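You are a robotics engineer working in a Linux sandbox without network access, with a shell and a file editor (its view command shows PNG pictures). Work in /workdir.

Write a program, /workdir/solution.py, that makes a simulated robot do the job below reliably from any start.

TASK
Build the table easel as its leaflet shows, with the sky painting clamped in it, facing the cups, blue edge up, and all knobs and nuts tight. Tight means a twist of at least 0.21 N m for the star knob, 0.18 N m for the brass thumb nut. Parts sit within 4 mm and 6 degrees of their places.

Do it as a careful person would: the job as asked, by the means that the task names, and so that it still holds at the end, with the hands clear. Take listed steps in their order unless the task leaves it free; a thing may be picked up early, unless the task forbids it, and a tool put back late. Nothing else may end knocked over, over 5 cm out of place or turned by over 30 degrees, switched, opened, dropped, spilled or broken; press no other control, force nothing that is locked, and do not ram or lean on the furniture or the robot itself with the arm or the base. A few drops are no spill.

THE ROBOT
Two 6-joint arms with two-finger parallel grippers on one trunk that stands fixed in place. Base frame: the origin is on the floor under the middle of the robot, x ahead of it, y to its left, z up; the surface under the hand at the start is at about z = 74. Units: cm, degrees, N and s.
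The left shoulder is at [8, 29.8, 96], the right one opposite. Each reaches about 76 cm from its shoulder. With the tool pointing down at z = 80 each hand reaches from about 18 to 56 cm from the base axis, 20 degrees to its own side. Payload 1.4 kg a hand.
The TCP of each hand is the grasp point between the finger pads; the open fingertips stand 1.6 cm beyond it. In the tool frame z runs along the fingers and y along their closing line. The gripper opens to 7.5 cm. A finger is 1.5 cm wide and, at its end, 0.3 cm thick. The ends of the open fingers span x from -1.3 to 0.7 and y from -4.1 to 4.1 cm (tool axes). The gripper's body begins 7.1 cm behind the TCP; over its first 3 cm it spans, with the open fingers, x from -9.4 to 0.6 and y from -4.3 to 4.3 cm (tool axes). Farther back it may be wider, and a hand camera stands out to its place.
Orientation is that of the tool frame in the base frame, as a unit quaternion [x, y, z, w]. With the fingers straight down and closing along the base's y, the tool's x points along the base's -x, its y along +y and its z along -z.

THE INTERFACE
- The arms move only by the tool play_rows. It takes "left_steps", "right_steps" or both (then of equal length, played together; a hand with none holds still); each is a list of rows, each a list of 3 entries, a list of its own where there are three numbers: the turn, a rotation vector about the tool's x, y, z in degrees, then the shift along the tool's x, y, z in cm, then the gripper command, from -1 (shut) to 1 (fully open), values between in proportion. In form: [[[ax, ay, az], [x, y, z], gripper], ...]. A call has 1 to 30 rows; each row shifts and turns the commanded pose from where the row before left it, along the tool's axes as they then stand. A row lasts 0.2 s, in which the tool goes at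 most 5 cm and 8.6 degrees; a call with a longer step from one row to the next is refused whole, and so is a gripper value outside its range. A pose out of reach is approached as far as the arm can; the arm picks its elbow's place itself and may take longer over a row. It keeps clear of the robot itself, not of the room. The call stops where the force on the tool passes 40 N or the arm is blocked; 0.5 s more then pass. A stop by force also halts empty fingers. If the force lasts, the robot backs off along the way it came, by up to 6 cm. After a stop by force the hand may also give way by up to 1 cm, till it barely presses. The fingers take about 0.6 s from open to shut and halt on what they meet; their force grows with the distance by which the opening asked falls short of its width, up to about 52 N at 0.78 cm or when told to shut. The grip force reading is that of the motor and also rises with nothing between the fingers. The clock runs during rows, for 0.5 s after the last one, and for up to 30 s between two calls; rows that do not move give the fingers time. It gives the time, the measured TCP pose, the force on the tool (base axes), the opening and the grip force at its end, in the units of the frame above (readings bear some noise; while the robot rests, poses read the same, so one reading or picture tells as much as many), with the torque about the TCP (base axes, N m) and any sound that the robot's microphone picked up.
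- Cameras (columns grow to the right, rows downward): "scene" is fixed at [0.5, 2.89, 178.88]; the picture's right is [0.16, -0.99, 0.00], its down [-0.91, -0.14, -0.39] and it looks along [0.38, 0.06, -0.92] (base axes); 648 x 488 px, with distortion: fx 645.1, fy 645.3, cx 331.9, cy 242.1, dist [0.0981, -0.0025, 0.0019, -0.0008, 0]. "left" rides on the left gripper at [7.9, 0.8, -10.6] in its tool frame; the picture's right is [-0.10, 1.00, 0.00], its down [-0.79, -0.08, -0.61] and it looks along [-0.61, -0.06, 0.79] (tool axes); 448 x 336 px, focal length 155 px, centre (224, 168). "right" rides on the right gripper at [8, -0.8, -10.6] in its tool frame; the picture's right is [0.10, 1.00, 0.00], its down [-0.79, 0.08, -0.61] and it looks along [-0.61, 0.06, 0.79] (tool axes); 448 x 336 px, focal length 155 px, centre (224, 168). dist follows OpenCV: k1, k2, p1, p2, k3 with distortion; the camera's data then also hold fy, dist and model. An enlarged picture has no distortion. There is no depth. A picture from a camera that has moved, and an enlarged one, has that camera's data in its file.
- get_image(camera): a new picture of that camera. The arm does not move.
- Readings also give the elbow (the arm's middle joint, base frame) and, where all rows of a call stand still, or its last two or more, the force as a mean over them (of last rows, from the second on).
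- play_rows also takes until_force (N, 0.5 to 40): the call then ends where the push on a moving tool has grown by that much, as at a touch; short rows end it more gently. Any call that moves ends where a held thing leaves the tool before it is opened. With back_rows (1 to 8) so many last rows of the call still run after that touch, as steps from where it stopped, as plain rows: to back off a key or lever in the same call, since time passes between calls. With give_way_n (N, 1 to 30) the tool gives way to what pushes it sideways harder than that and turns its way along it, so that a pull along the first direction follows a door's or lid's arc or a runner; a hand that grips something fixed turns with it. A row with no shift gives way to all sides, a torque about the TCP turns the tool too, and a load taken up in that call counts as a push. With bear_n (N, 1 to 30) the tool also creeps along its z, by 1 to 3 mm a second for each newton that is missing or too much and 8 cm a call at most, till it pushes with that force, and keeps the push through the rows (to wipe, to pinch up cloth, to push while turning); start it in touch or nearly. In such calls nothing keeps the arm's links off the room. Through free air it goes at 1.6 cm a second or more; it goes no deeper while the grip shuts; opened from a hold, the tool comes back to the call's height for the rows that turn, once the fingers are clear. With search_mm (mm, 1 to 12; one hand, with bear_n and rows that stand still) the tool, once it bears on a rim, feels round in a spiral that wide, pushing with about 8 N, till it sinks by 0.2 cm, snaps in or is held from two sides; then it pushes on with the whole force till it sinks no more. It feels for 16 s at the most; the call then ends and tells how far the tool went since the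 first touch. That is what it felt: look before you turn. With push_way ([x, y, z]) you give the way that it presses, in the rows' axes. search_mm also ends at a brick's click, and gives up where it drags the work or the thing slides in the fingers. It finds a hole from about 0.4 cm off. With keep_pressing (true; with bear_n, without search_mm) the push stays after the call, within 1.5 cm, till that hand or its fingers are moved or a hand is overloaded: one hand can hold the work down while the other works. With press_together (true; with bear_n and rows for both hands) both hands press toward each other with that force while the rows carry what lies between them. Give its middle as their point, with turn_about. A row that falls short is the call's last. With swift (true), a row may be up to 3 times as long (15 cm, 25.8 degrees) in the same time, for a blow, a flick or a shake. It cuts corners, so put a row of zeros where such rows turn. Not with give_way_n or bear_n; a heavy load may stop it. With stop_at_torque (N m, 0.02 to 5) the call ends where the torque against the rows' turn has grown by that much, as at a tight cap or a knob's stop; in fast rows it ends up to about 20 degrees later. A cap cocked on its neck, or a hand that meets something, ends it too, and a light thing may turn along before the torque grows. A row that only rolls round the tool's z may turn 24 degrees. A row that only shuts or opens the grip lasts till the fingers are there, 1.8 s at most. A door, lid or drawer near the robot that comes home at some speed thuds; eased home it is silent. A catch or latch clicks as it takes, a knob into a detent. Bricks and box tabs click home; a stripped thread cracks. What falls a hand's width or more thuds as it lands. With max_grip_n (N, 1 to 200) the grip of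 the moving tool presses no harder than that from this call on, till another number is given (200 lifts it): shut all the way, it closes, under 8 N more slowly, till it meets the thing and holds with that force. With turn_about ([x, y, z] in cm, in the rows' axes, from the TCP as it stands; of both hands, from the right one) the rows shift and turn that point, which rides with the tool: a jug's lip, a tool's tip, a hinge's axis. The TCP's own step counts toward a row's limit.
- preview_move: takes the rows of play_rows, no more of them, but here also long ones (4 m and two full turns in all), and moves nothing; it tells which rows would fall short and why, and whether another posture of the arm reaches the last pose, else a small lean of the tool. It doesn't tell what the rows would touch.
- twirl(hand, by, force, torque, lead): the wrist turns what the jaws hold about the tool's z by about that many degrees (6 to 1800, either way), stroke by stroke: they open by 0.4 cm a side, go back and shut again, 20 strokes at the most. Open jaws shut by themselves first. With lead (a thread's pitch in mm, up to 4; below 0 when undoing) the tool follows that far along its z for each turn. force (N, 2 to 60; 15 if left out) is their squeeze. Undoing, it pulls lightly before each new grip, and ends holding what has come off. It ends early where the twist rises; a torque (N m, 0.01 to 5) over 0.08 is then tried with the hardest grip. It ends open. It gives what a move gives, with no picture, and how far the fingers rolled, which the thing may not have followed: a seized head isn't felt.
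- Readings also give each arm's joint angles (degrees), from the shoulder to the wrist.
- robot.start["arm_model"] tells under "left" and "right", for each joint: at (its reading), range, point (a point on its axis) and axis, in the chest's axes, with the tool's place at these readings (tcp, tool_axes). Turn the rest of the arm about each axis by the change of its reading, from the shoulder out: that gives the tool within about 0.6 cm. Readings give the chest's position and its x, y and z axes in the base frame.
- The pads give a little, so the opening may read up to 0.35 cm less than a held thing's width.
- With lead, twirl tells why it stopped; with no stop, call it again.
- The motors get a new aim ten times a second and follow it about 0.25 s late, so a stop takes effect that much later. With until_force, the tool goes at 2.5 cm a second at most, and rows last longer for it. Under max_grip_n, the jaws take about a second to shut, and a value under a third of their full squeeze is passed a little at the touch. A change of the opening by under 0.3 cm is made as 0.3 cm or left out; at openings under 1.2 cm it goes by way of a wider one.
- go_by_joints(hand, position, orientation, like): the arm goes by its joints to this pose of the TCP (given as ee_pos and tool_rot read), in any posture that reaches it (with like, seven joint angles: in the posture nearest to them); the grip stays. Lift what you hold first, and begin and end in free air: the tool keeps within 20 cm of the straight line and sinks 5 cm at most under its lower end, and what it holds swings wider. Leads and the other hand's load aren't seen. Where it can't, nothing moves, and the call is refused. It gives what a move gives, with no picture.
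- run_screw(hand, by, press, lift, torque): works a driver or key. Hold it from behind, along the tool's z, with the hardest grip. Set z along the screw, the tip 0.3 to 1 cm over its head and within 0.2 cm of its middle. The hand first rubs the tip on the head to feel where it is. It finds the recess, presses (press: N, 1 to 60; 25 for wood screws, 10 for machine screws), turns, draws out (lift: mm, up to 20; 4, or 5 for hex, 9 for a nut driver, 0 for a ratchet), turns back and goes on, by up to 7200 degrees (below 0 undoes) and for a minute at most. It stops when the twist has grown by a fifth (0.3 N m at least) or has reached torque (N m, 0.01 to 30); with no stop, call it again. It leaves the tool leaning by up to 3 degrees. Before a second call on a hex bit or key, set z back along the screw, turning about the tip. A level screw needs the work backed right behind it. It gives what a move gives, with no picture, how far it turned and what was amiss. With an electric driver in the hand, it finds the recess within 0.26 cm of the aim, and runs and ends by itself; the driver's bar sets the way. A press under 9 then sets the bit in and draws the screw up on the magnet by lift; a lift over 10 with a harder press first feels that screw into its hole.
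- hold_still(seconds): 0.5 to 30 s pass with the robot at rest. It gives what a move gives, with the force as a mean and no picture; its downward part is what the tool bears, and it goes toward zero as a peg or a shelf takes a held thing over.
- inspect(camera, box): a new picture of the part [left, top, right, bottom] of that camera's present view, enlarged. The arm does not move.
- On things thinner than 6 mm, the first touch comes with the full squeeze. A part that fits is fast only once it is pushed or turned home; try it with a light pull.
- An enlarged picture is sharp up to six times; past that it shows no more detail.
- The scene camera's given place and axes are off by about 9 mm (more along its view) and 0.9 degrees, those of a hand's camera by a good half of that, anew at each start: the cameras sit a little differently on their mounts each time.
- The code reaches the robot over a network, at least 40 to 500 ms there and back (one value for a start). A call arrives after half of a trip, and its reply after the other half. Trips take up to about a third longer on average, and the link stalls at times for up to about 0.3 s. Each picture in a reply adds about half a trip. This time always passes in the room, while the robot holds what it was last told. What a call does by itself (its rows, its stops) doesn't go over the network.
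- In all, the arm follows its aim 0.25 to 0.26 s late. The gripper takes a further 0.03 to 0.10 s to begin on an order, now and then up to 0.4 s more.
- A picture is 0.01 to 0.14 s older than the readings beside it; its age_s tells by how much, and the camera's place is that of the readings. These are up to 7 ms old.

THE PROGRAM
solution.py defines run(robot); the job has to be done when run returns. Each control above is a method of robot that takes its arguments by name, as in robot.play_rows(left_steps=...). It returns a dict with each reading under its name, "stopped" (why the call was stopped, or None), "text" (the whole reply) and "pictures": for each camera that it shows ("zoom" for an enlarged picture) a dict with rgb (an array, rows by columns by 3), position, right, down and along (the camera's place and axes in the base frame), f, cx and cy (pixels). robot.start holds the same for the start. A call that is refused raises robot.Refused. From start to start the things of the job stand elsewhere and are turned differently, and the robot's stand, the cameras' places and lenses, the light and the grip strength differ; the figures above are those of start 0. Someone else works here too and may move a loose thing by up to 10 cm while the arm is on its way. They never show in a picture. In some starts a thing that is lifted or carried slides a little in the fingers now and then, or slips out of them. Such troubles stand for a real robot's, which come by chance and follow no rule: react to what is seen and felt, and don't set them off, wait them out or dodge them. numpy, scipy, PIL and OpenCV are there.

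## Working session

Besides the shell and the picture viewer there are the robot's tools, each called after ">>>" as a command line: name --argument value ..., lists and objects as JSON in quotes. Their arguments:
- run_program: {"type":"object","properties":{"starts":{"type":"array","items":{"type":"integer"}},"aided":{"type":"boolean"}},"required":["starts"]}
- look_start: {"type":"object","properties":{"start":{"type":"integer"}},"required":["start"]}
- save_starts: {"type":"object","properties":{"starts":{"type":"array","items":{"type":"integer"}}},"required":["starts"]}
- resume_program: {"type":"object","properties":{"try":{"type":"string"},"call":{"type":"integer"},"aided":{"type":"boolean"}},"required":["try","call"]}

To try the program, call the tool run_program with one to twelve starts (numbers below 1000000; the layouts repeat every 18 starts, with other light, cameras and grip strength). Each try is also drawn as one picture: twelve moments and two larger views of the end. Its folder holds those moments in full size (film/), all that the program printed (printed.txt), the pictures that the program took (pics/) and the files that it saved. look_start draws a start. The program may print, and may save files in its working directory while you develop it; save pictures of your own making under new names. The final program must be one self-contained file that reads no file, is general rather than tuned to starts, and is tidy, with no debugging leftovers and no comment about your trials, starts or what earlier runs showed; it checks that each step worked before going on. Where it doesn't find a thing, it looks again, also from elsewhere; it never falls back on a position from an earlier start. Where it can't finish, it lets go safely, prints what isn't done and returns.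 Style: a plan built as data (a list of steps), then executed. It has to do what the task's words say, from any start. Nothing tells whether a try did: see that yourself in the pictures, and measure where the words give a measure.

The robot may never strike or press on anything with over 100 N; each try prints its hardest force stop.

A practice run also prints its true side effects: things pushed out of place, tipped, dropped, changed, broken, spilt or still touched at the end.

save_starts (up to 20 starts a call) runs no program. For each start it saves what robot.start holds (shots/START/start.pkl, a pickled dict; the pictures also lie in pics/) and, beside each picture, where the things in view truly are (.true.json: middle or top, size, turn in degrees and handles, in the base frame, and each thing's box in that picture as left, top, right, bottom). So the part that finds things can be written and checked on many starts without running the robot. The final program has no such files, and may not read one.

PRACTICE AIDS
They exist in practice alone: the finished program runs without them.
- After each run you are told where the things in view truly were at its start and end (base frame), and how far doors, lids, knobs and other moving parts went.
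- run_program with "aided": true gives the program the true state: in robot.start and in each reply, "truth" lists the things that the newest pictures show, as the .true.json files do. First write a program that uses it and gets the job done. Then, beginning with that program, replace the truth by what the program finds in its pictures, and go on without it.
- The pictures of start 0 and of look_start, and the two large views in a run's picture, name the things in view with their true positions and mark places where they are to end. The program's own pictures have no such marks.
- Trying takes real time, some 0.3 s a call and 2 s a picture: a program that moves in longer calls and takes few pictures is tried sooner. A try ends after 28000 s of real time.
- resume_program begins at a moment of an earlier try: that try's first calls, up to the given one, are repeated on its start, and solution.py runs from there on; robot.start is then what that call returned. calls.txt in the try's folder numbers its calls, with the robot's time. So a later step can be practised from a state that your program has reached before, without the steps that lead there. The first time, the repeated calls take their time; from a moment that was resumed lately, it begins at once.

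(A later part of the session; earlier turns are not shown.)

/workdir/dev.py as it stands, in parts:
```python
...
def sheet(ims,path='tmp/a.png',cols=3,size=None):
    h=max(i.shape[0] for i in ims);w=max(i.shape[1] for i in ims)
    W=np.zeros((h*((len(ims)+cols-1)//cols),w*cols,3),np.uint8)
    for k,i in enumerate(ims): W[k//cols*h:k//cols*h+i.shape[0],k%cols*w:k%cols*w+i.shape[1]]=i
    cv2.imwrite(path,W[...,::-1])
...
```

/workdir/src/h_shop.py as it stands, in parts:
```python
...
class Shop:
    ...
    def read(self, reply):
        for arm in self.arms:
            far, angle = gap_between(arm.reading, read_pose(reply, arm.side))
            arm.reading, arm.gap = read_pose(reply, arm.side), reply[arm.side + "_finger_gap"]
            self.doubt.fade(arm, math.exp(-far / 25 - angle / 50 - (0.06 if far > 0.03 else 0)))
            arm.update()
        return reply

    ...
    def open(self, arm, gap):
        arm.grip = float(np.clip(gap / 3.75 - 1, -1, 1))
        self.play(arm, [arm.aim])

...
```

>>> run_program --starts '[36,37,38,39,40,41,42,43,44,45,46,47]' --aided true

```text
start 36: the program ran to its end; ended at 53 s after 31 calls; force stops 0; side effects: none; picture: runs/031_start36/film.png
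truly, at the start (base frame, cm): easel base middle [33.2, 14.8, 77.5], turned -94.0 degrees; foot beam middle [17.6, 14.1, 75.8], turned -91.0 degrees; easel upright middle [28.1, 32.2, 74.9], turned -88.0 degrees; ledge peg middle [22.4, 20.0, 76.4], turned 104.0 degrees; dipper cup middle [17.8, -2.4, 75.7], turned -95.0 degrees; easel upright middle [28.3, 37.6, 74.9], turned -85.0 degrees; ledge peg middle [22.4, 24.3, 76.4], turned -16.0 degrees; dipper cup middle [59.1, -2.0, 75.7], turned 117.0 degrees; canvas ledge middle [29.3, 48.8, 76.0], turned -168.0 degrees; sky painting middle [44.1, -16.2, 81.3], turned -86.0 degrees; top clamp middle [32.9, -9.6, 75.1], turned -87.0 degrees; head rail middle [23.8, -7.6, 74.6], turned 86.0 degrees; star knob middle [27.3, -26.1, 74.7], turned 91.0 degrees; brass thumb nut middle [46.3, 35.1, 74.7], turned 81.0 degrees; star knob middle [33.3, -25.3, 74.7], turned 0.0 degrees; brass thumb nut middle [49.8, 8.3, 74.7], turned -87.0 degrees
truly, at the end (base frame, cm): easel base middle [33.2, 14.8, 77.5], turned -94.0 degrees; foot beam middle [17.6, 14.1, 75.8], turned -91.0 degrees; easel upright middle [28.1, 32.2, 74.9], turned -88.0 degrees; dipper cup middle [17.8, -2.4, 75.7], turned -95.0 degrees; easel upright middle [28.3, 37.6, 74.9], turned -85.0 degrees; dipper cup middle [59.1, -2.0, 75.7], turned 117.0 degrees; canvas ledge middle [29.3, 48.8, 76.0], turned -168.0 degrees; sky painting middle [44.1, -16.2, 81.3], turned -86.0 degrees; top clamp middle [32.9, -9.6, 75.1], turned -87.0 degrees; head rail middle [23.8, -7.6, 74.6], turned 86.0 degrees; star knob middle [27.3, -26.1, 74.7], turned 91.0 degrees; brass thumb nut middle [46.3, 35.1, 74.7], turned 81.0 degrees; star knob middle [33.3, -25.3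, 74.7], turned 0.0 degrees; brass thumb nut middle [49.8, 8.3, 74.7], turned -87.0 degrees; long stretcher bar middle [17.5, -64.0, 75.7], turned 90.0 degrees; short stretcher bar middle [25.5, -38.5, 75.7], turned -90.0 degrees

start 37: the program ran to its end; ended at 64 s after 31 calls; force stops 0; side effects: none; picture: runs/031_start37/film.png
truly, at the start (base frame, cm): easel base middle [38.9, 10.4, 77.5], turned 95.0 degrees; foot beam middle [53.0, 10.1, 75.8], turned -95.0 degrees; easel upright middle [45.9, 27.5, 74.9], turned -94.0 degrees; ledge peg middle [48.1, 47.4, 76.4], turned -57.0 degrees; dipper cup middle [33.6, -24.5, 75.7], turned 63.0 degrees; easel upright middle [42.9, 33.0, 74.9], turned -95.0 degrees; ledge peg middle [68.8, 24.4, 76.4], turned -44.0 degrees; dipper cup middle [44.4, -29.4, 75.7], turned 17.0 degrees; canvas ledge middle [42.7, 39.8, 76.0], turned -2.0 degrees; sky painting middle [60.8, -15.9, 81.3], turned -89.0 degrees; top clamp middle [46.4, -13.8, 75.1], turned -102.0 degrees; head rail middle [32.1, -11.2, 74.6], turned -95.0 degrees; star knob middle [55.0, -23.3, 74.7], turned -78.0 degrees; brass thumb nut middle [59.7, 33.0, 74.7], turned 20.0 degrees; star knob middle [55.9, -7.7, 74.7], turned 21.0 degrees; brass thumb nut middle [62.3, 4.0, 74.7], turned 58.0 degrees
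truly, at the end (base frame, cm): easel base middle [38.9, 10.4, 77.5], turned 95.0 degrees; foot beam middle [53.0, 10.1, 75.8], turned -95.0 degrees; easel upright middle [45.9, 27.5, 74.9], turned -94.0 degrees; ledge peg middle [48.1, 47.4, 76.4], turned -57.0 degrees; dipper cup middle [33.6, -24.5, 75.7], turned 63.0 degrees; easel upright middle [42.9, 33.0, 74.9], turned -95.0 degrees; ledge peg middle [68.8, 24.4, 76.4], turned -44.0 degrees; dipper cup middle [44.4, -29.4, 75.7], turned 17.0 degrees; canvas ledge middle [42.7, 39.8, 76.0], turned -2.0 degrees; sky painting middle [60.8, -15.9, 81.3], turned -89.0 degrees; top clamp middle [46.4, -13.8, 75.1], turned -102.0 degrees; head rail middle [32.1, -11.2, 74.6], turned -95.0 degrees; star knob middle [55.0, -23.3, 74.7], turned -78.0 degrees; brass thumb nut middle [59.7, 33.0, 74.7], turned 20.0 degrees; star knob middle [55.9, -7.7, 74.7], turned 21.0 degrees; brass thumb nut middle [62.3, 4.0, 74.7], turned 58.0 degrees

start 38: the program ran to its end; ended at 54 s after 31 calls; force stops 0; side effects: none; picture: runs/031_start38/film.png
truly, at the start (base frame, cm): easel base middle [44.5, 22.2, 77.5], turned -91.0 degrees; foot beam middle [26.3, 21.4, 75.8], turned -94.0 degrees; easel upright middle [40.3, 38.5, 74.9], turned -94.0 degrees; ledge peg middle [57.5, 7.2, 76.4], turned 39.0 degrees; dipper cup middle [25.8, -13.2, 75.7], turned 82.0 degrees; easel upright middle [41.9, 44.4, 74.9], turned -89.0 degrees; ledge peg middle [51.3, 2.8, 76.4], turned -161.0 degrees; dipper cup middle [35.4, -10.2, 75.7], turned -131.0 degrees; canvas ledge middle [37.2, 52.0, 76.0], turned -9.0 degrees; sky painting middle [53.1, -9.8, 81.3], turned -89.0 degrees; top clamp middle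 [43.2, -2.8, 75.1], turned -89.0 degrees; head rail middle [27.4, 0.1, 74.6], turned -103.0 degrees; star knob middle [33.9, -0.5, 74.7], turned -124.0 degrees; brass thumb nut middle [33.7, 9.3, 74.7], turned 99.0 degrees; star knob middle [64.1, 9.0, 74.7], turned -125.0 degrees; brass thumb nut middle [55.6, 17.4, 74.7], turned -173.0 degrees
truly, at the end (base frame, cm): easel base middle [44.5, 22.2, 77.5], turned -91.0 degrees; foot beam middle [26.3, 21.4, 75.8], turned -94.0 degrees; easel upright middle [40.3, 38.5, 74.9], turned -94.0 degrees; ledge peg middle [57.5, 7.2, 76.4], turned 39.0 degrees; dipper cup middle [25.8, -13.2, 75.7], turned 82.0 degrees; easel upright middle [41.9, 44.4, 74.9], turned -89.0 degrees; ledge peg middle [51.3, 2.8, 76.4], turned -161.0 degrees; dipper cup middle [35.4, -10.2, 75.7], turned -131.0 degrees; canvas ledge middle [37.2, 52.0, 76.0], turned -9.0 degrees; sky painting middle [53.1, -9.8, 81.3], turned -89.0 degrees; top clamp middle [43.2, -2.8, 75.1], turned -89.0 degrees; head rail middle [27.4, 0.1, 74.6], turned -103.0 degrees; star knob middle [33.9, -0.5, 74.7], turned -124.0 degrees; brass thumb nut middle [33.7, 9.3, 74.7], turned 99.0 degrees; star knob middle [64.1, 9.0, 74.7], turned -125.0 degrees; brass thumb nut middle [55.6, 17.4, 74.7], turned -173.0 degrees

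start 39: the program ran to its end; ended at 62 s after 31 calls; force stops 0; side effects: none; picture: runs/031_start39/film.png
truly, at the start (base frame, cm): easel base middle [43.8, 15.0, 77.5], turned -90.0 degrees; foot beam middle [29.7, 14.6, 75.8], turned 91.0 degrees; easel upright middle [36.9, 31.7, 74.9], turned -95.0 degrees; ledge peg middle [58.3, 33.9, 76.4], turned 149.0 degrees; dipper cup middle [36.8, -21.5, 75.7], turned -90.0 degrees; easel upright middle [39.2, 37.0, 74.9], turned -88.0 degrees; ledge peg middle [59.3, 9.6, 76.4], turned 129.0 degrees; dipper cup middle [43.2, -25.8, 75.7], turned 169.0 degrees; canvas ledge middle [47.9, 44.6, 76.0], turned -5.0 degrees; sky painting middle [54.5, -11.1, 81.3], turned -95.0 degrees; top clamp middle [45.6, -8.4, 75.1], turned -93.0 degrees; head rail middle [27.2, -7.5, 74.6], turned -101.0 degrees; star knob middle [38.3, -12.4, 74.7], turned 127.0 degrees; brass thumb nut middle [34.6, -1.3, 74.7], turned 0.0 degrees; star knob middle [72.3, -5.6, 74.7], turned 130.0 degrees; brass thumb nut middle [72.3, 2.1, 74.7], turned -176.0 degrees
truly, at the end (base frame, cm): easel base middle [43.8, 15.0, 77.5], turned -90.0 degrees; foot beam middle [29.7, 14.6, 75.8], turned 91.0 degrees; easel upright middle [36.9, 31.7, 74.9], turned -95.0 degrees; ledge peg middle [58.3, 33.9, 76.4], turned 149.0 degrees; dipper cup middle [36.8, -21.5, 75.7], turned -90.0 degrees; easel upright middle [39.2, 37.0, 74.9], turned -88.0 degrees; ledge peg middle [59.3, 9.6, 76.4], turned 129.0 degrees; dipper cup middle [43.2, -25.8, 75.7], turned 169.0 degrees; canvas ledge middle [47.9, 44.6, 76.0], turned -5.0 degrees; sky painting middle [54.5, -11.1, 81.3], turned -95.0 degrees; top clamp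 middle [45.6, -8.4, 75.1], turned -93.0 degrees; head rail middle [27.2, -7.5, 74.6], turned -101.0 degrees; star knob middle [38.3, -12.4, 74.7], turned 127.0 degrees; brass thumb nut middle [34.6, -1.3, 74.7], turned 0.0 degrees; star knob middle [72.3, -5.6, 74.7], turned 130.0 degrees; brass thumb nut middle [72.3, 2.1, 74.7], turned -176.0 degrees

start 40: the program ran to its end; ended at 58 s after 31 calls; force stops 0; side effects: none; picture: runs/031_start40/film.png
truly, at the start (base frame, cm): easel base middle [39.1, 7.6, 77.5], turned -91.0 degrees; foot beam middle [21.8, 4.6, 75.8], turned -89.0 degrees; easel upright middle [34.6, 23.4, 74.9], turned -90.0 degrees; ledge peg middle [58.9, 28.8, 76.4], turned 20.0 degrees; dipper cup middle [24.5, -35.3, 75.7], turned 3.0 degrees; easel upright middle [38.5, 29.0, 74.9], turned -98.0 degrees; ledge peg middle [27.2, 15.0, 76.4], turned -2.0 degrees; dipper cup middle [44.6, -25.1, 75.7], turned -1.0 degrees; canvas ledge middle [36.7, 38.2, 76.0], turned 11.0 degrees; sky painting middle [54.4, -23.8, 81.3], turned -59.0 degrees; top clamp middle [37.9, -12.8, 75.1], turned -1.0 degrees; head rail middle [28.8, 2.9, 74.6], turned 88.0 degrees; star knob middle [36.2, -35.1, 74.7], turned 32.0 degrees; brass thumb nut middle [49.0, -8.9, 74.7], turned -91.0 degrees; star knob middle [55.4, -0.7, 74.7], turned 16.0 degrees; brass thumb nut middle [55.7, 21.9, 74.7], turned 21.0 degrees
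truly, at the end (base frame, cm): easel base middle [39.1, 7.6, 77.5], turned -91.0 degrees; foot beam middle [21.8, 4.6, 75.8], turned -89.0 degrees; easel upright middle [34.6, 23.4, 74.9], turned -90.0 degrees; ledge peg middle [58.9, 28.8, 76.4], turned 20.0 degrees; dipper cup middle [24.5, -35.3, 75.7], turned 3.0 degrees; easel upright middle [38.5, 29.0, 74.9], turned -98.0 degrees; ledge peg middle [27.2, 15.0, 76.4], turned -2.0 degrees; dipper cup middle [44.6, -25.1, 75.7], turned -1.0 degrees; canvas ledge middle [36.7, 38.2, 76.0], turned 11.0 degrees; sky painting middle [54.4, -23.8, 81.3], turned -59.0 degrees; top clamp middle [37.9, -12.8, 75.1], turned -1.0 degrees; head rail middle [28.8, 2.9, 74.6], turned 88.0 degrees; star knob middle [36.2, -35.1, 74.7], turned 32.0 degrees; brass thumb nut middle [49.0, -8.9, 74.7], turned -91.0 degrees; star knob middle [55.4, -0.7, 74.7], turned 16.0 degrees; brass thumb nut middle [55.7, 21.9, 74.7], turned 21.0 degrees

start 41: the program ran to its end; ended at 54 s after 31 calls; force stops 0; side effects: none; picture: runs/031_start41/film.png
truly, at the start (base frame, cm): easel base middle [44.0, 7.3, 77.5], turned -89.0 degrees; foot beam middle [27.0, 7.3, 75.8], turned -86.0 degrees; easel upright middle [40.5, 23.1, 74.9], turned -93.0 degrees; ledge peg middle [32.8, -5.8, 76.4], turned 152.0 degrees; dipper cup middle [35.6, -23.8, 75.7], turned 94.0 degrees; easel upright middle [44.5, 29.5, 74.9], turned -87.0 degrees; ledge peg middle [46.3, -8.8, 76.4], turned -103.0 degrees; dipper cup middle [34.3, -31.2, 75.7], turned 142.0 degrees; canvas ledge middle [37.3, 38.4, 76.0], turned 0.0 degrees; sky painting middle [54.8, -19.5, 81.3], turned -85.0 degrees; top clamp middle [45.2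, -20.3, 75.1], turned -84.0 degrees; head rail middle [27.4, -18.7, 74.6], turned -111.0 degrees; star knob middle [36.7, -13.1, 74.7], turned 113.0 degrees; brass thumb nut middle [62.3, 27.6, 74.7], turned -163.0 degrees; star knob middle [62.6, -28.9, 74.7], turned -21.0 degrees; brass thumb nut middle [60.4, -10.5, 74.7], turned 147.0 degrees
truly, at the end (base frame, cm): easel base middle [44.0, 7.3, 77.5], turned -89.0 degrees; foot beam middle [27.0, 7.3, 75.8], turned -86.0 degrees; easel upright middle [40.5, 23.1, 74.9], turned -93.0 degrees; ledge peg middle [32.8, -5.8, 76.4], turned 152.0 degrees; dipper cup middle [35.6, -23.8, 75.7], turned 94.0 degrees; easel upright middle [44.5, 29.5, 74.9], turned -87.0 degrees; ledge peg middle [46.3, -8.8, 76.4], turned -103.0 degrees; dipper cup middle [34.3, -31.2, 75.7], turned 142.0 degrees; canvas ledge middle [37.3, 38.4, 76.0], turned 0.0 degrees; sky painting middle [54.8, -19.5, 81.3], turned -85.0 degrees; top clamp middle [45.2, -20.3, 75.1], turned -84.0 degrees; head rail middle [27.4, -18.7, 74.6], turned -111.0 degrees; star knob middle [36.7, -13.1, 74.7], turned 113.0 degrees; brass thumb nut middle [62.3, 27.6, 74.7], turned -163.0 degrees; star knob middle [62.6, -28.9, 74.7], turned -21.0 degrees; brass thumb nut middle [60.4, -10.5, 74.7], turned 147.0 degrees

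start 42: the program ran to its end; ended at 64 s after 31 calls; force stops 0; side effects: none; picture: runs/031_start42/film.png
truly, at the start (base frame, cm): easel base middle [39.9, 11.4, 77.5], turned -89.0 degrees; foot beam middle [22.5, 9.7, 75.8], turned -88.0 degrees; easel upright middle [37.3, 28.6, 74.9], turned -91.0 degrees; ledge peg middle [25.4, 24.9, 76.4], turned -160.0 degrees; dipper cup middle [29.6, -8.6, 75.7], turned 128.0 degrees; easel upright middle [36.6, 34.1, 74.9], turned -91.0 degrees; ledge peg middle [62.1, 13.6, 76.4], turned -77.0 degrees; dipper cup middle [39.2, -26.2, 75.7], turned 37.0 degrees; canvas ledge middle [42.9, 40.7, 76.0], turned -176.0 degrees; sky painting middle [46.4, -17.2, 81.3], turned -87.0 degrees; top clamp middle [59.1, -4.1, 75.1], turned -88.0 degrees; head rail middle [23.2, -12.5, 74.6], turned -95.0 degrees; star knob middle [51.5, 3.2, 74.7], turned 88.0 degrees; brass thumb nut middle [57.4, 14.1, 74.7], turned -124.0 degrees; star knob middle [28.6, 1.7, 74.7], turned -105.0 degrees; brass thumb nut middle [36.6, -16.6, 74.7], turned 77.0 degrees
truly, at the end (base frame, cm): easel base middle [39.9, 11.4, 77.5], turned -89.0 degrees; foot beam middle [22.5, 9.7, 75.8], turned -88.0 degrees; easel upright middle [37.3, 28.6, 74.9], turned -91.0 degrees; ledge peg middle [25.4, 24.9, 76.4], turned -160.0 degrees; dipper cup middle [29.6, -8.6, 75.7], turned 128.0 degrees; easel upright middle [36.6, 34.1, 74.9], turned -91.0 degrees; ledge peg middle [62.1, 13.6, 76.4], turned -77.0 degrees; dipper cup middle [39.2, -26.2, 75.7], turned 37.0 degrees; canvas ledge middle [42.9, 40.7, 76.0], turned -176.0 degrees; sky painting middle [46.4, -17.2, 81.3], turned -87.0 degrees; top clamp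 middle [59.1, -4.1, 75.1], turned -88.0 degrees; head rail middle [23.2, -12.5, 74.6], turned -95.0 degrees; star knob middle [51.5, 3.2, 74.7], turned 88.0 degrees; brass thumb nut middle [57.4, 14.1, 74.7], turned -124.0 degrees; star knob middle [28.6, 1.7, 74.7], turned -105.0 degrees; brass thumb nut middle [36.6, -16.6, 74.7], turned 77.0 degrees

start 43: the program ran to its end; ended at 56 s after 31 calls; force stops 0; side effects: none; picture: runs/031_start43/film.png
truly, at the start (base frame, cm): easel base middle [30.4, 21.2, 77.5], turned -87.0 degrees; foot beam middle [17.4, 21.0, 75.8], turned -91.0 degrees; easel upright middle [32.1, 37.8, 74.9], turned -86.0 degrees; ledge peg middle [47.6, 7.1, 76.4], turned 139.0 degrees; dipper cup middle [20.0, -16.2, 75.7], turned -152.0 degrees; easel upright middle [30.3, 42.9, 74.9], turned -89.0 degrees; ledge peg middle [50.9, 11.1, 76.4], turned 45.0 degrees; dipper cup middle [32.9, -20.3, 75.7], turned -25.0 degrees; canvas ledge middle [27.9, 51.8, 76.0], turned 18.0 degrees; sky painting middle [43.8, -5.5, 81.3], turned -91.0 degrees; top clamp middle [33.9, -2.5, 75.1], turned -86.0 degrees; head rail middle [17.8, -3.4, 74.6], turned -98.0 degrees; star knob middle [24.1, -0.8, 74.7], turned 79.0 degrees; brass thumb nut middle [50.6, 37.7, 74.7], turned 54.0 degrees; star knob middle [25.4, -9.0, 74.7], turned -179.0 degrees; brass thumb nut middle [50.8, -6.6, 74.7], turned 33.0 degrees
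truly, at the end (base frame, cm): easel base middle [30.4, 21.2, 77.5], turned -87.0 degrees; foot beam middle [17.4, 21.0, 75.8], turned -91.0 degrees; easel upright middle [32.1, 37.8, 74.9], turned -86.0 degrees; ledge peg middle [47.6, 7.1, 76.4], turned 139.0 degrees; dipper cup middle [20.0, -16.2, 75.7], turned -152.0 degrees; easel upright middle [30.3, 42.9, 74.9], turned -89.0 degrees; ledge peg middle [50.9, 11.1, 76.4], turned 45.0 degrees; dipper cup middle [32.9, -20.3, 75.7], turned -25.0 degrees; canvas ledge middle [27.9, 51.8, 76.0], turned 18.0 degrees; sky painting middle [43.8, -5.5, 81.3], turned -91.0 degrees; top clamp middle [33.9, -2.5, 75.1], turned -86.0 degrees; head rail middle [17.8, -3.4, 74.6], turned -98.0 degrees; star knob middle [24.1, -0.8, 74.7], turned 79.0 degrees; brass thumb nut middle [50.6, 37.7, 74.7], turned 54.0 degrees; star knob middle [25.4, -9.0, 74.7], turned -179.0 degrees; brass thumb nut middle [50.8, -6.6, 74.7], turned 33.0 degrees

start 44: the program ran to its end; ended at 62 s after 31 calls; force stops 0; side effects: none; picture: runs/031_start44/film.png
truly, at the start (base frame, cm): easel base middle [42.3, 16.6, 77.5], turned -85.0 degrees; foot beam middle [27.9, 18.0, 75.8], turned -96.0 degrees; easel upright middle [46.7, 32.9, 74.9], turned -92.0 degrees; ledge peg middle [61.1, 26.6, 76.4], turned 99.0 degrees; dipper cup middle [31.9, -22.8, 75.7], turned -101.0 degrees; easel upright middle [40.6, 38.2, 74.9], turned -90.0 degrees; ledge peg middle [51.7, 49.9, 76.4], turned -171.0 degrees; dipper cup middle [35.7, -14.7, 75.7], turned -110.0 degrees; canvas ledge middle [36.8, 44.9, 76.0], turned -6.0 degrees; sky painting middle [54.8, -14.8, 81.3], turned -70.0 degrees; top clamp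 middle [44.5, -10.5, 75.1], turned -90.0 degrees; head rail middle [27.3, -8.0, 74.6], turned -100.0 degrees; star knob middle [35.2, -2.0, 74.7], turned 19.0 degrees; brass thumb nut middle [59.9, 13.7, 74.7], turned -42.0 degrees; star knob middle [65.2, 1.5, 74.7], turned 113.0 degrees; brass thumb nut middle [56.4, 1.8, 74.7], turned 8.0 degrees
truly, at the end (base frame, cm): easel base middle [42.3, 16.6, 77.5], turned -85.0 degrees; foot beam middle [27.9, 18.0, 75.8], turned -96.0 degrees; easel upright middle [46.7, 32.9, 74.9], turned -92.0 degrees; ledge peg middle [61.1, 26.6, 76.4], turned 99.0 degrees; dipper cup middle [31.9, -22.8, 75.7], turned -101.0 degrees; easel upright middle [40.6, 38.2, 74.9], turned -90.0 degrees; ledge peg middle [51.7, 49.9, 76.4], turned -171.0 degrees; dipper cup middle [35.7, -14.7, 75.7], turned -110.0 degrees; canvas ledge middle [36.8, 44.9, 76.0], turned -6.0 degrees; sky painting middle [54.8, -14.8, 81.3], turned -70.0 degrees; top clamp middle [44.5, -10.5, 75.1], turned -90.0 degrees; head rail middle [27.3, -8.0, 74.6], turned -100.0 degrees; star knob middle [35.2, -2.0, 74.7], turned 19.0 degrees; brass thumb nut middle [59.9, 13.7, 74.7], turned -42.0 degrees; star knob middle [65.2, 1.5, 74.7], turned 113.0 degrees; brass thumb nut middle [56.4, 1.8, 74.7], turned 8.0 degrees

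start 45: the program ran to its end; ended at 62 s after 31 calls; force stops 0; side effects: none; picture: runs/031_start45/film.png
truly, at the start (base frame, cm): easel base middle [44.1, 16.3, 77.5], turned -88.0 degrees; foot beam middle [26.5, 17.3, 75.8], turned -86.0 degrees; easel upright middle [40.6, 33.0, 74.9], turned -90.0 degrees; ledge peg middle [32.1, 15.0, 76.4], turned 45.0 degrees; dipper cup middle [26.2, -19.7, 75.7], turned -12.0 degrees; easel upright middle [40.1, 36.8, 74.9], turned -92.0 degrees; ledge peg middle [58.9, -1.5, 76.4], turned -20.0 degrees; dipper cup middle [37.7, -21.5, 75.7], turned 152.0 degrees; canvas ledge middle [38.3, 48.4, 76.0], turned 11.0 degrees; sky painting middle [67.2, -7.0, 81.3], turned -117.0 degrees; top clamp middle [48.9, -10.1, 75.1], turned -71.0 degrees; head rail middle [27.8, -8.7, 74.6], turned -95.0 degrees; star knob middle [39.3, -2.3, 74.7], turned 93.0 degrees; brass thumb nut middle [56.7, 3.9, 74.7], turned 119.0 degrees; star knob middle [60.2, -20.2, 74.7], turned -136.0 degrees; brass thumb nut middle [56.8, 37.5, 74.7], turned 68.0 degrees
truly, at the end (base frame, cm): easel base middle [44.1, 16.3, 77.5], turned -88.0 degrees; foot beam middle [26.5, 17.3, 75.8], turned -86.0 degrees; easel upright middle [40.6, 33.0, 74.9], turned -90.0 degrees; ledge peg middle [32.1, 15.0, 76.4], turned 45.0 degrees; dipper cup middle [26.2, -19.7, 75.7], turned -12.0 degrees; easel upright middle [40.1, 36.8, 74.9], turned -92.0 degrees; ledge peg middle [58.9, -1.5, 76.4], turned -20.0 degrees; dipper cup middle [37.7, -21.5, 75.7], turned 152.0 degrees; canvas ledge middle [38.3, 48.4, 76.0], turned 11.0 degrees; sky painting middle [67.2, -7.0, 81.3], turned -117.0 degrees; top clamp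 middle [48.9, -10.1, 75.1], turned -71.0 degrees; head rail middle [27.8, -8.7, 74.6], turned -95.0 degrees; star knob middle [39.3, -2.3, 74.7], turned 93.0 degrees; brass thumb nut middle [56.7, 3.9, 74.7], turned 119.0 degrees; star knob middle [60.2, -20.2, 74.7], turned -136.0 degrees; brass thumb nut middle [56.8, 37.5, 74.7], turned 68.0 degrees

start 46: the program ran to its end; ended at 53 s after 31 calls; force stops 0; side effects: none; picture: runs/031_start46/film.png
truly, at the start (base frame, cm): easel base middle [38.5, 2.8, 77.5], turned 92.0 degrees; foot beam middle [22.7, 5.9, 75.8], turned -100.0 degrees; easel upright middle [38.3, 22.1, 74.9], turned -84.0 degrees; ledge peg middle [37.3, 42.3, 76.4], turned 22.0 degrees; dipper cup middle [25.3, -28.6, 75.7], turned -157.0 degrees; easel upright middle [36.3, 27.9, 74.9], turned -89.0 degrees; ledge peg middle [57.6, 12.7, 76.4], turned -80.0 degrees; dipper cup middle [35.1, -32.1, 75.7], turned -5.0 degrees; canvas ledge middle [30.5, 35.3, 76.0], turned 2.0 degrees; sky painting middle [52.5, -23.7, 81.3], turned -53.0 degrees; top clamp middle [38.9, -19.8, 75.1], turned -76.0 degrees; head rail middle [23.1, -16.4, 74.6], turned -97.0 degrees; star knob middle [29.2, -14.5, 74.7], turned -88.0 degrees; brass thumb nut middle [50.2, -5.3, 74.7], turned -151.0 degrees; star knob middle [52.6, 0.5, 74.7], turned -137.0 degrees; brass thumb nut middle [55.8, 24.4, 74.7], turned 86.0 degrees
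truly, at the end (base frame, cm): easel base middle [38.5, 2.8, 77.5], turned 92.0 degrees; foot beam middle [22.7, 5.9, 75.8], turned -100.0 degrees; easel upright middle [38.3, 22.1, 74.9], turned -84.0 degrees; ledge peg middle [37.3, 42.3, 76.4], turned 22.0 degrees; dipper cup middle [25.3, -28.6, 75.7], turned -157.0 degrees; easel upright middle [36.3, 27.9, 74.9], turned -89.0 degrees; ledge peg middle [57.6, 12.7, 76.4], turned -80.0 degrees; dipper cup middle [35.1, -32.1, 75.7], turned -5.0 degrees; canvas ledge middle [30.5, 35.3, 76.0], turned 2.0 degrees; sky painting middle [52.5, -23.7, 81.3], turned -53.0 degrees; top clamp middle [38.9, -19.8, 75.1], turned -76.0 degrees; head rail middle [23.1, -16.4, 74.6], turned -97.0 degrees; star knob middle [29.2, -14.5, 74.7], turned -88.0 degrees; brass thumb nut middle [50.2, -5.3, 74.7], turned -151.0 degrees; star knob middle [52.6, 0.5, 74.7], turned -137.0 degrees; brass thumb nut middle [55.8, 24.4, 74.7], turned 86.0 degrees

start 47: the program ran to its end; ended at 59 s after 31 calls; force stops 0; side effects: none; picture: runs/031_start47/film.png
truly, at the start (base frame, cm): easel base middle [30.1, 7.1, 77.5], turned -88.0 degrees; foot beam middle [18.1, 13.3, 75.8], turned -88.0 degrees; easel upright middle [30.6, 28.0, 74.9], turned -90.0 degrees; ledge peg middle [44.3, 10.9, 76.4], turned 152.0 degrees; dipper cup middle [29.1, -30.4, 75.7], turned 78.0 degrees; easel upright middle [34.3, 35.2, 74.9], turned -90.0 degrees; ledge peg middle [53.9, 12.8, 76.4], turned -56.0 degrees; dipper cup middle [18.8, -25.9, 75.7], turned 119.0 degrees; canvas ledge middle [29.7, 43.3, 76.0], turned -167.0 degrees; sky painting middle [47.9, -16.6, 81.3], turned -75.0 degrees; top clamp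 middle [35.9, -17.3, 75.1], turned -81.0 degrees; head rail middle [18.4, -11.8, 74.6], turned -96.0 degrees; star knob middle [50.8, 2.1, 74.7], turned 147.0 degrees; brass thumb nut middle [54.0, 22.1, 74.7], turned 130.0 degrees; star knob middle [42.1, 4.4, 74.7], turned -112.0 degrees; brass thumb nut middle [23.9, -13.7, 74.7], turned -141.0 degrees
truly, at the end (base frame, cm): easel base middle [30.1, 7.1, 77.5], turned -88.0 degrees; foot beam middle [18.1, 13.3, 75.8], turned -88.0 degrees; easel upright middle [30.6, 28.0, 74.9], turned -90.0 degrees; ledge peg middle [44.3, 10.9, 76.4], turned 152.0 degrees; dipper cup middle [29.1, -30.4, 75.7], turned 78.0 degrees; easel upright middle [34.3, 35.2, 74.9], turned -90.0 degrees; ledge peg middle [53.9, 12.8, 76.4], turned -56.0 degrees; dipper cup middle [18.8, -25.9, 75.7], turned 119.0 degrees; sky painting middle [47.9, -16.6, 81.3], turned -75.0 degrees; top clamp middle [35.9, -17.3, 75.1], turned -81.0 degrees; head rail middle [18.4, -11.8, 74.6], turned -96.0 degrees; star knob middle [50.8, 2.1, 74.7], turned 147.0 degrees; brass thumb nut middle [54.0, 22.1, 74.7], turned 130.0 degrees; star knob middle [42.1, 4.4, 74.7], turned -112.0 degrees; brass thumb nut middle [23.9, -13.7, 74.7], turned -141.0 degrees; long stretcher bar middle [17.5, -69.0, 75.7], turned 90.0 degrees
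```

>>> run_program --starts '[48,49,50,51,52,53]' --aided true

```text
start 48: the program ran to its end; ended at 53 s after 31 calls; force stops 0; side effects: none; picture: runs/032_start48/film.png
truly, at the start (base frame, cm): easel base middle [40.6, 16.6, 77.5], turned -91.0 degrees; foot beam middle [22.0, 17.4, 75.8], turned -90.0 degrees; easel upright middle [41.8, 34.0, 74.9], turned -88.0 degrees; ledge peg middle [60.2, -1.2, 76.4], turned 69.0 degrees; dipper cup middle [25.9, -18.6, 75.7], turned 143.0 degrees; easel upright middle [35.6, 38.2, 74.9], turned -90.0 degrees; ledge peg middle [58.4, 4.7, 76.4], turned -95.0 degrees; dipper cup middle [36.3, -25.4, 75.7], turned 110.0 degrees; canvas ledge middle [35.6, 43.6, 76.0], turned 0.0 degrees; sky painting middle [49.1, -12.6, 81.3], turned -92.0 degrees; top clamp middle [39.5, -11.3, 75.1], turned 82.0 degrees; head rail middle [24.4, -5.4, 74.6], turned -92.0 degrees; star knob middle [31.4, -3.9, 74.7], turned 71.0 degrees; brass thumb nut middle [55.0, 15.6, 74.7], turned 171.0 degrees; star knob middle [29.3, 17.0, 74.7], turned 69.0 degrees; brass thumb nut middle [52.1, 2.7, 74.7], turned 126.0 degrees
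truly, at the end (base frame, cm): easel base middle [40.6, 16.6, 77.5], turned -91.0 degrees; easel upright middle [41.8, 34.0, 74.9], turned -88.0 degrees; ledge peg middle [60.2, -1.2, 76.4], turned 69.0 degrees; dipper cup middle [25.9, -18.6, 75.7], turned 143.0 degrees; easel upright middle [35.6, 38.2, 74.9], turned -90.0 degrees; ledge peg middle [58.4, 4.7, 76.4], turned -95.0 degrees; dipper cup middle [36.3, -25.4, 75.7], turned 110.0 degrees; canvas ledge middle [35.6, 43.6, 76.0], turned 0.0 degrees; sky painting middle [49.1, -12.6, 81.3], turned -92.0 degrees; top clamp middle [39.5, -11.3, 75.1], turned 82.0 degrees; head rail middle [24.4, -5.4, 74.6], turned -92.0 degrees; star knob middle [31.4, -3.9, 74.7], turned 71.0 degrees; brass thumb nut middle [55.0, 15.6, 74.7], turned 171.0 degrees; brass thumb nut middle [52.1, 2.7, 74.7], turned 126.0 degrees; long stretcher bar middle [22.5, -64.0, 75.7], turned 90.0 degrees; short stretcher bar middle [30.5, -38.5, 75.7], turned -90.0 degrees

start 49: the program ran to its end; ended at 66 s after 31 calls; force stops 0; side effects: none; picture: runs/032_start49/film.png
truly, at the start (base frame, cm): easel base middle [40.5, 3.1, 77.5], turned -96.0 degrees; foot beam middle [25.8, 5.8, 75.8], turned -88.0 degrees; easel upright middle [42.6, 22.2, 74.9], turned -93.0 degrees; ledge peg middle [63.2, -3.1, 76.4], turned 52.0 degrees; dipper cup middle [27.7, -27.8, 75.7], turned 9.0 degrees; easel upright middle [39.0, 27.7, 74.9], turned -88.0 degrees; ledge peg middle [60.7, 30.0, 76.4], turned 107.0 degrees; dipper cup middle [39.1, -22.4, 75.7], turned 67.0 degrees; canvas ledge middle [35.5, 38.0, 76.0], turned 9.0 degrees; sky painting middle [56.0, -22.5, 81.3], turned -86.0 degrees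; top clamp middle [46.7, -23.8, 75.1], turned -88.0 degrees; head rail middle [27.0, -14.9, 74.6], turned -96.0 degrees; star knob middle [34.5, -30.2, 74.7], turned -179.0 degrees; brass thumb nut middle [58.0, -3.1, 74.7], turned 117.0 degrees; star knob middle [52.7, -4.0, 74.7], turned 20.0 degrees; brass thumb nut middle [68.4, -13.5, 74.7], turned -25.0 degrees
truly, at the end (base frame, cm): easel base middle [40.5, 3.1, 77.5], turned -96.0 degrees; foot beam middle [25.8, 5.8, 75.8], turned -88.0 degrees; easel upright middle [42.6, 22.2, 74.9], turned -93.0 degrees; ledge peg middle [63.2, -3.1, 76.4], turned 52.0 degrees; dipper cup middle [27.7, -27.8, 75.7], turned 9.0 degrees; easel upright middle [39.0, 27.7, 74.9], turned -88.0 degrees; ledge peg middle [60.7, 30.0, 76.4], turned 107.0 degrees; dipper cup middle [39.1, -22.4, 75.7], turned 67.0 degrees; canvas ledge middle [35.5, 38.0, 76.0], turned 9.0 degrees; sky painting middle [56.0, -22.5, 81.3], turned -86.0 degrees; top clamp middle [46.7, -23.8, 75.1], turned -88.0 degrees; head rail middle [27.0, -14.9, 74.6], turned -96.0 degrees; star knob middle [34.5, -30.2, 74.7], turned -179.0 degrees; brass thumb nut middle [58.0, -3.1, 74.7], turned 117.0 degrees; star knob middle [52.7, -4.0, 74.7], turned 20.0 degrees; brass thumb nut middle [68.4, -13.5, 74.7], turned -25.0 degrees

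start 50: the program ran to its end; ended at 67 s after 31 calls; force stops 0; side effects: none; picture: runs/032_start50/film.png
truly, at the start (base frame, cm): easel base middle [36.2, 4.0, 77.5], turned -91.0 degrees; foot beam middle [23.4, 8.2, 75.8], turned -83.0 degrees; easel upright middle [38.1, 23.5, 74.9], turned -91.0 degrees; ledge peg middle [53.4, 32.5, 76.4], turned 65.0 degrees; dipper cup middle [35.2, -35.5, 75.7], turned -162.0 degrees; easel upright middle [34.8, 28.2, 74.9], turned -93.0 degrees; ledge peg middle [48.7, 17.8, 76.4], turned 34.0 degrees; dipper cup middle [29.6, -19.8, 75.7], turned -89.0 degrees; canvas ledge middle [30.7, 38.4, 76.0], turned 171.0 degrees; sky painting middle [52.2, -23.7, 81.3], turned -69.0 degrees; top clamp middle [39.5, -22.6, 75.1], turned -83.0 degrees; head rail middle [21.0, -20.2, 74.6], turned -81.0 degrees; star knob middle [23.7, -8.7, 74.7], turned 84.0 degrees; brass thumb nut middle [54.5, -2.6, 74.7], turned 176.0 degrees; star knob middle [56.8, -8.0, 74.7], turned 134.0 degrees; brass thumb nut middle [47.2, 33.4, 74.7], turned 10.0 degrees
truly, at the end (base frame, cm): easel base middle [36.2, 4.0, 77.5], turned -91.0 degrees; foot beam middle [23.4, 8.2, 75.8], turned -83.0 degrees; easel upright middle [38.1, 23.5, 74.9], turned -91.0 degrees; ledge peg middle [53.4, 32.5, 76.4], turned 65.0 degrees; dipper cup middle [35.2, -35.5, 75.7], turned -162.0 degrees; easel upright middle [34.8, 28.2, 74.9], turned -93.0 degrees; ledge peg middle [48.7, 17.8, 76.4], turned 34.0 degrees; dipper cup middle [29.6, -19.8, 75.7], turned -89.0 degrees; canvas ledge middle [30.7, 38.4, 76.0], turned 171.0 degrees; sky painting middle [52.2, -23.7, 81.3], turned -69.0 degrees; top clamp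 middle [39.5, -22.6, 75.1], turned -83.0 degrees; head rail middle [21.0, -20.2, 74.6], turned -81.0 degrees; star knob middle [23.7, -8.7, 74.7], turned 84.0 degrees; brass thumb nut middle [54.5, -2.6, 74.7], turned 176.0 degrees; star knob middle [56.8, -8.0, 74.7], turned 134.0 degrees; brass thumb nut middle [47.2, 33.4, 74.7], turned 10.0 degrees

start 51: the program ran to its end; ended at 58 s after 31 calls; force stops 0; side effects: none; picture: runs/032_start51/film.png
truly, at the start (base frame, cm): easel base middle [43.7, 5.0, 77.5], turned -90.0 degrees; foot beam middle [26.9, 6.6, 75.8], turned -90.0 degrees; easel upright middle [40.2, 23.4, 74.9], turned -90.0 degrees; ledge peg middle [33.0, 15.3, 76.4], turned 42.0 degrees; dipper cup middle [44.5, -30.8, 75.7], turned -178.0 degrees; easel upright middle [42.4, 29.3, 74.9], turned -92.0 degrees; ledge peg middle [53.7, 17.1, 76.4], turned -91.0 degrees; dipper cup middle [33.0, -35.0, 75.7], turned -2.0 degrees; canvas ledge middle [34.9, 36.1, 76.0], turned 5.0 degrees; sky painting middle [60.2, -9.1, 81.3], turned -56.0 degrees; top clamp middle [45.4, -18.2, 75.1], turned -77.0 degrees; head rail middle [29.1, -17.5, 74.6], turned -113.0 degrees; star knob middle [58.0, 4.6, 74.7], turned -154.0 degrees; brass thumb nut middle [55.9, 34.2, 74.7], turned 163.0 degrees; star knob middle [36.5, -28.6, 74.7], turned -144.0 degrees; brass thumb nut middle [63.3, 19.4, 74.7], turned -89.0 degrees
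truly, at the end (base frame, cm): easel base middle [43.7, 5.0, 77.5], turned -90.0 degrees; foot beam middle [26.9, 6.6, 75.8], turned -90.0 degrees; easel upright middle [40.2, 23.4, 74.9], turned -90.0 degrees; ledge peg middle [33.0, 15.3, 76.4], turned 42.0 degrees; dipper cup middle [44.5, -30.8, 75.7], turned -178.0 degrees; easel upright middle [42.4, 29.3, 74.9], turned -92.0 degrees; ledge peg middle [53.7, 17.1, 76.4], turned -91.0 degrees; dipper cup middle [33.0, -35.0, 75.7], turned -2.0 degrees; canvas ledge middle [34.9, 36.1, 76.0], turned 5.0 degrees; sky painting middle [60.2, -9.1, 81.3], turned -56.0 degrees; top clamp middle [45.4, -18.2, 75.1], turned -77.0 degrees; head rail middle [29.1, -17.5, 74.6], turned -113.0 degrees; star knob middle [58.0, 4.6, 74.7], turned -154.0 degrees; brass thumb nut middle [55.9, 34.2, 74.7], turned 163.0 degrees; star knob middle [36.5, -28.6, 74.7], turned -144.0 degrees; brass thumb nut middle [63.3, 19.4, 74.7], turned -89.0 degrees

start 52: the program ran to its end; ended at 61 s after 31 calls; force stops 0; side effects: none; picture: runs/032_start52/film.png
truly, at the start (base frame, cm): easel base middle [38.8, 16.4, 77.5], turned -84.0 degrees; foot beam middle [23.3, 15.3, 75.8], turned -81.0 degrees; easel upright middle [37.4, 33.3, 74.9], turned -89.0 degrees; ledge peg middle [54.8, 1.9, 76.4], turned -58.0 degrees; dipper cup middle [30.1, -13.6, 75.7], turned 87.0 degrees; easel upright middle [38.0, 38.3, 74.9], turned -88.0 degrees; ledge peg middle [57.1, 8.2, 76.4], turned -124.0 degrees; dipper cup middle [32.7, -24.5, 75.7], turned 99.0 degrees; canvas ledge middle [39.3, 46.0, 76.0], turned 11.0 degrees; sky painting middle [49.9, -13.1, 81.3], turned -83.0 degrees; top clamp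 middle [39.4, -6.6, 75.1], turned -97.0 degrees; head rail middle [22.8, -7.7, 74.6], turned -82.0 degrees; star knob middle [51.8, 7.8, 74.7], turned 69.0 degrees; brass thumb nut middle [46.6, -0.4, 74.7], turned 74.0 degrees; star knob middle [31.2, -6.4, 74.7], turned -37.0 degrees; brass thumb nut middle [65.4, 1.5, 74.7], turned 169.0 degrees
truly, at the end (base frame, cm): easel base middle [38.8, 16.4, 77.5], turned -84.0 degrees; foot beam middle [23.3, 15.3, 75.8], turned -81.0 degrees; easel upright middle [37.4, 33.3, 74.9], turned -89.0 degrees; ledge peg middle [54.8, 1.9, 76.4], turned -58.0 degrees; dipper cup middle [30.1, -13.6, 75.7], turned 87.0 degrees; easel upright middle [38.0, 38.3, 74.9], turned -88.0 degrees; ledge peg middle [57.1, 8.2, 76.4], turned -124.0 degrees; dipper cup middle [32.7, -24.5, 75.7], turned 99.0 degrees; canvas ledge middle [39.3, 46.0, 76.0], turned 11.0 degrees; sky painting middle [49.9, -13.1, 81.3], turned -83.0 degrees; top clamp middle [39.4, -6.6, 75.1], turned -97.0 degrees; head rail middle [22.8, -7.7, 74.6], turned -82.0 degrees; star knob middle [51.8, 7.8, 74.7], turned 69.0 degrees; brass thumb nut middle [46.6, -0.4, 74.7], turned 74.0 degrees; star knob middle [31.2, -6.4, 74.7], turned -37.0 degrees; brass thumb nut middle [65.4, 1.5, 74.7], turned 169.0 degrees

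start 53: the program ran to its end; ended at 60 s after 31 calls; force stops 0; side effects: none; picture: runs/032_start53/film.png
truly, at the start (base frame, cm): easel base middle [45.4, 5.9, 77.5], turned -89.0 degrees; foot beam middle [26.5, 6.8, 75.8], turned -91.0 degrees; easel upright middle [38.9, 21.6, 74.9], turned -90.0 degrees; ledge peg middle [35.4, -1.1, 76.4], turned 71.0 degrees; dipper cup middle [45.0, -28.4, 75.7], turned 96.0 degrees; easel upright middle [38.6, 26.2, 74.9], turned -89.0 degrees; ledge peg middle [65.3, -4.8, 76.4], turned -135.0 degrees; dipper cup middle [38.5, -30.7, 75.7], turned -174.0 degrees; canvas ledge middle [52.4, 36.6, 76.0], turned 12.0 degrees; sky painting middle [58.9, -22.2, 81.3], turned -66.0 degrees; top clamp middle [44.4, -16.6, 75.1], turned -85.0 degrees; head rail middle [31.7, -19.7, 74.6], turned 108.0 degrees; star knob middle [56.5, -9.2, 74.7], turned 16.0 degrees; brass thumb nut middle [59.6, 5.0, 74.7], turned 132.0 degrees; star knob middle [34.2, 16.4, 74.7], turned 154.0 degrees; brass thumb nut middle [61.3, 27.7, 74.7], turned -163.0 degrees
truly, at the end (base frame, cm): easel base middle [45.4, 5.9, 77.5], turned -89.0 degrees; foot beam middle [26.5, 6.8, 75.8], turned -91.0 degrees; easel upright middle [38.9, 21.6, 74.9], turned -90.0 degrees; ledge peg middle [35.4, -1.1, 76.4], turned 71.0 degrees; dipper cup middle [45.0, -28.4, 75.7], turned 96.0 degrees; easel upright middle [38.6, 26.2, 74.9], turned -89.0 degrees; ledge peg middle [65.3, -4.8, 76.4], turned -135.0 degrees; dipper cup middle [38.5, -30.7, 75.7], turned -174.0 degrees; canvas ledge middle [52.4, 36.6, 76.0], turned 12.0 degrees; sky painting middle [58.9, -22.2, 81.3], turned -66.0 degrees; top clamp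 middle [44.4, -16.6, 75.1], turned -85.0 degrees; head rail middle [31.7, -19.7, 74.6], turned 108.0 degrees; star knob middle [56.5, -9.2, 74.7], turned 16.0 degrees; brass thumb nut middle [59.6, 5.0, 74.7], turned 132.0 degrees; star knob middle [34.2, 16.4, 74.7], turned 154.0 degrees; brass thumb nut middle [61.3, 27.7, 74.7], turned -163.0 degrees
```

```bash
cd /workdir; cat > surv.py <<'E'
exec(open('/workdir/dev.py').read())
def load(s):
    d=glob.glob('/workdir/runs/03[12]_start%d'%s)[0]; f=open(d+'/replies.pkl','rb'); out=[]
    while True:
        try: n,k,r=pickle.load(f)
        except EOFError: return out
        for p in r['pictures'].values(): p['rgb']=cv2.imdecode(p['rgb'],1)
        out.append((n,k,r))
def pics(s): return [p for n,k,r in load(s)[1:] for p in r['pictures'].values()]
E
python - <<'E'
exec(open('/workdir/surv.py').read())
L=load(36); print([(n,list(r['pictures'])) for n,k,r in L]); 
P=pics(36); print([(p['rgb'].shape,round(p['f']),round(p['cx'])) for p in P]); 
sheet([cv2.resize(p['rgb'],(448,336),interpolation=cv2.INTER_AREA) for p in P[:16]],cols=4)
E
```

```text
[('start', ['scene', 'right', 'left']), ('play_rows', []), ('play_rows', []), ('get_image', ['scene']), ('inspect', ['zoom']), ('inspect', ['zoom']), ('inspect', ['zoom']), ('inspect', ['zoom']), ('inspect', ['zoom']), ('inspect', ['zoom']), ('play_rows', []), ('get_image', ['left']), ('play_rows', []), ('get_image', ['left']), ('play_rows', []), ('get_image', ['left']), ('play_rows', []), ('get_image', ['left']), ('play_rows', []), ('get_image', ['left']), ('play_rows', []), ('play_rows', []), ('get_image', ['right']), ('play_rows', []), ('get_image', ['right']), ('play_rows', []), ('get_image', ['right']), ('play_rows', []), ('get_image', ['right']), ('play_rows', []), ('get_image',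 ['right']), ('play_rows', [])]
[((488, 648, 3), 427, 332), ((488, 648, 3), 1664, 74), ((488, 648, 3), 1267, 245), ((488, 648, 3), 905, 381), ((488, 648, 3), 1786, 472), ((488, 648, 3), 1395, 607), ((488, 648, 3), 1030, 701), ((336, 448, 3), 155, 224), ((336, 448, 3), 155, 224), ((336, 448, 3), 155, 224), ((336, 448, 3), 155, 224), ((336, 448, 3), 155, 224), ((336, 448, 3), 155, 224), ((336, 448, 3), 155, 224), ((336, 448, 3), 155, 224), ((336, 448, 3), 155, 224), ((336, 448, 3), 155, 224)]
```

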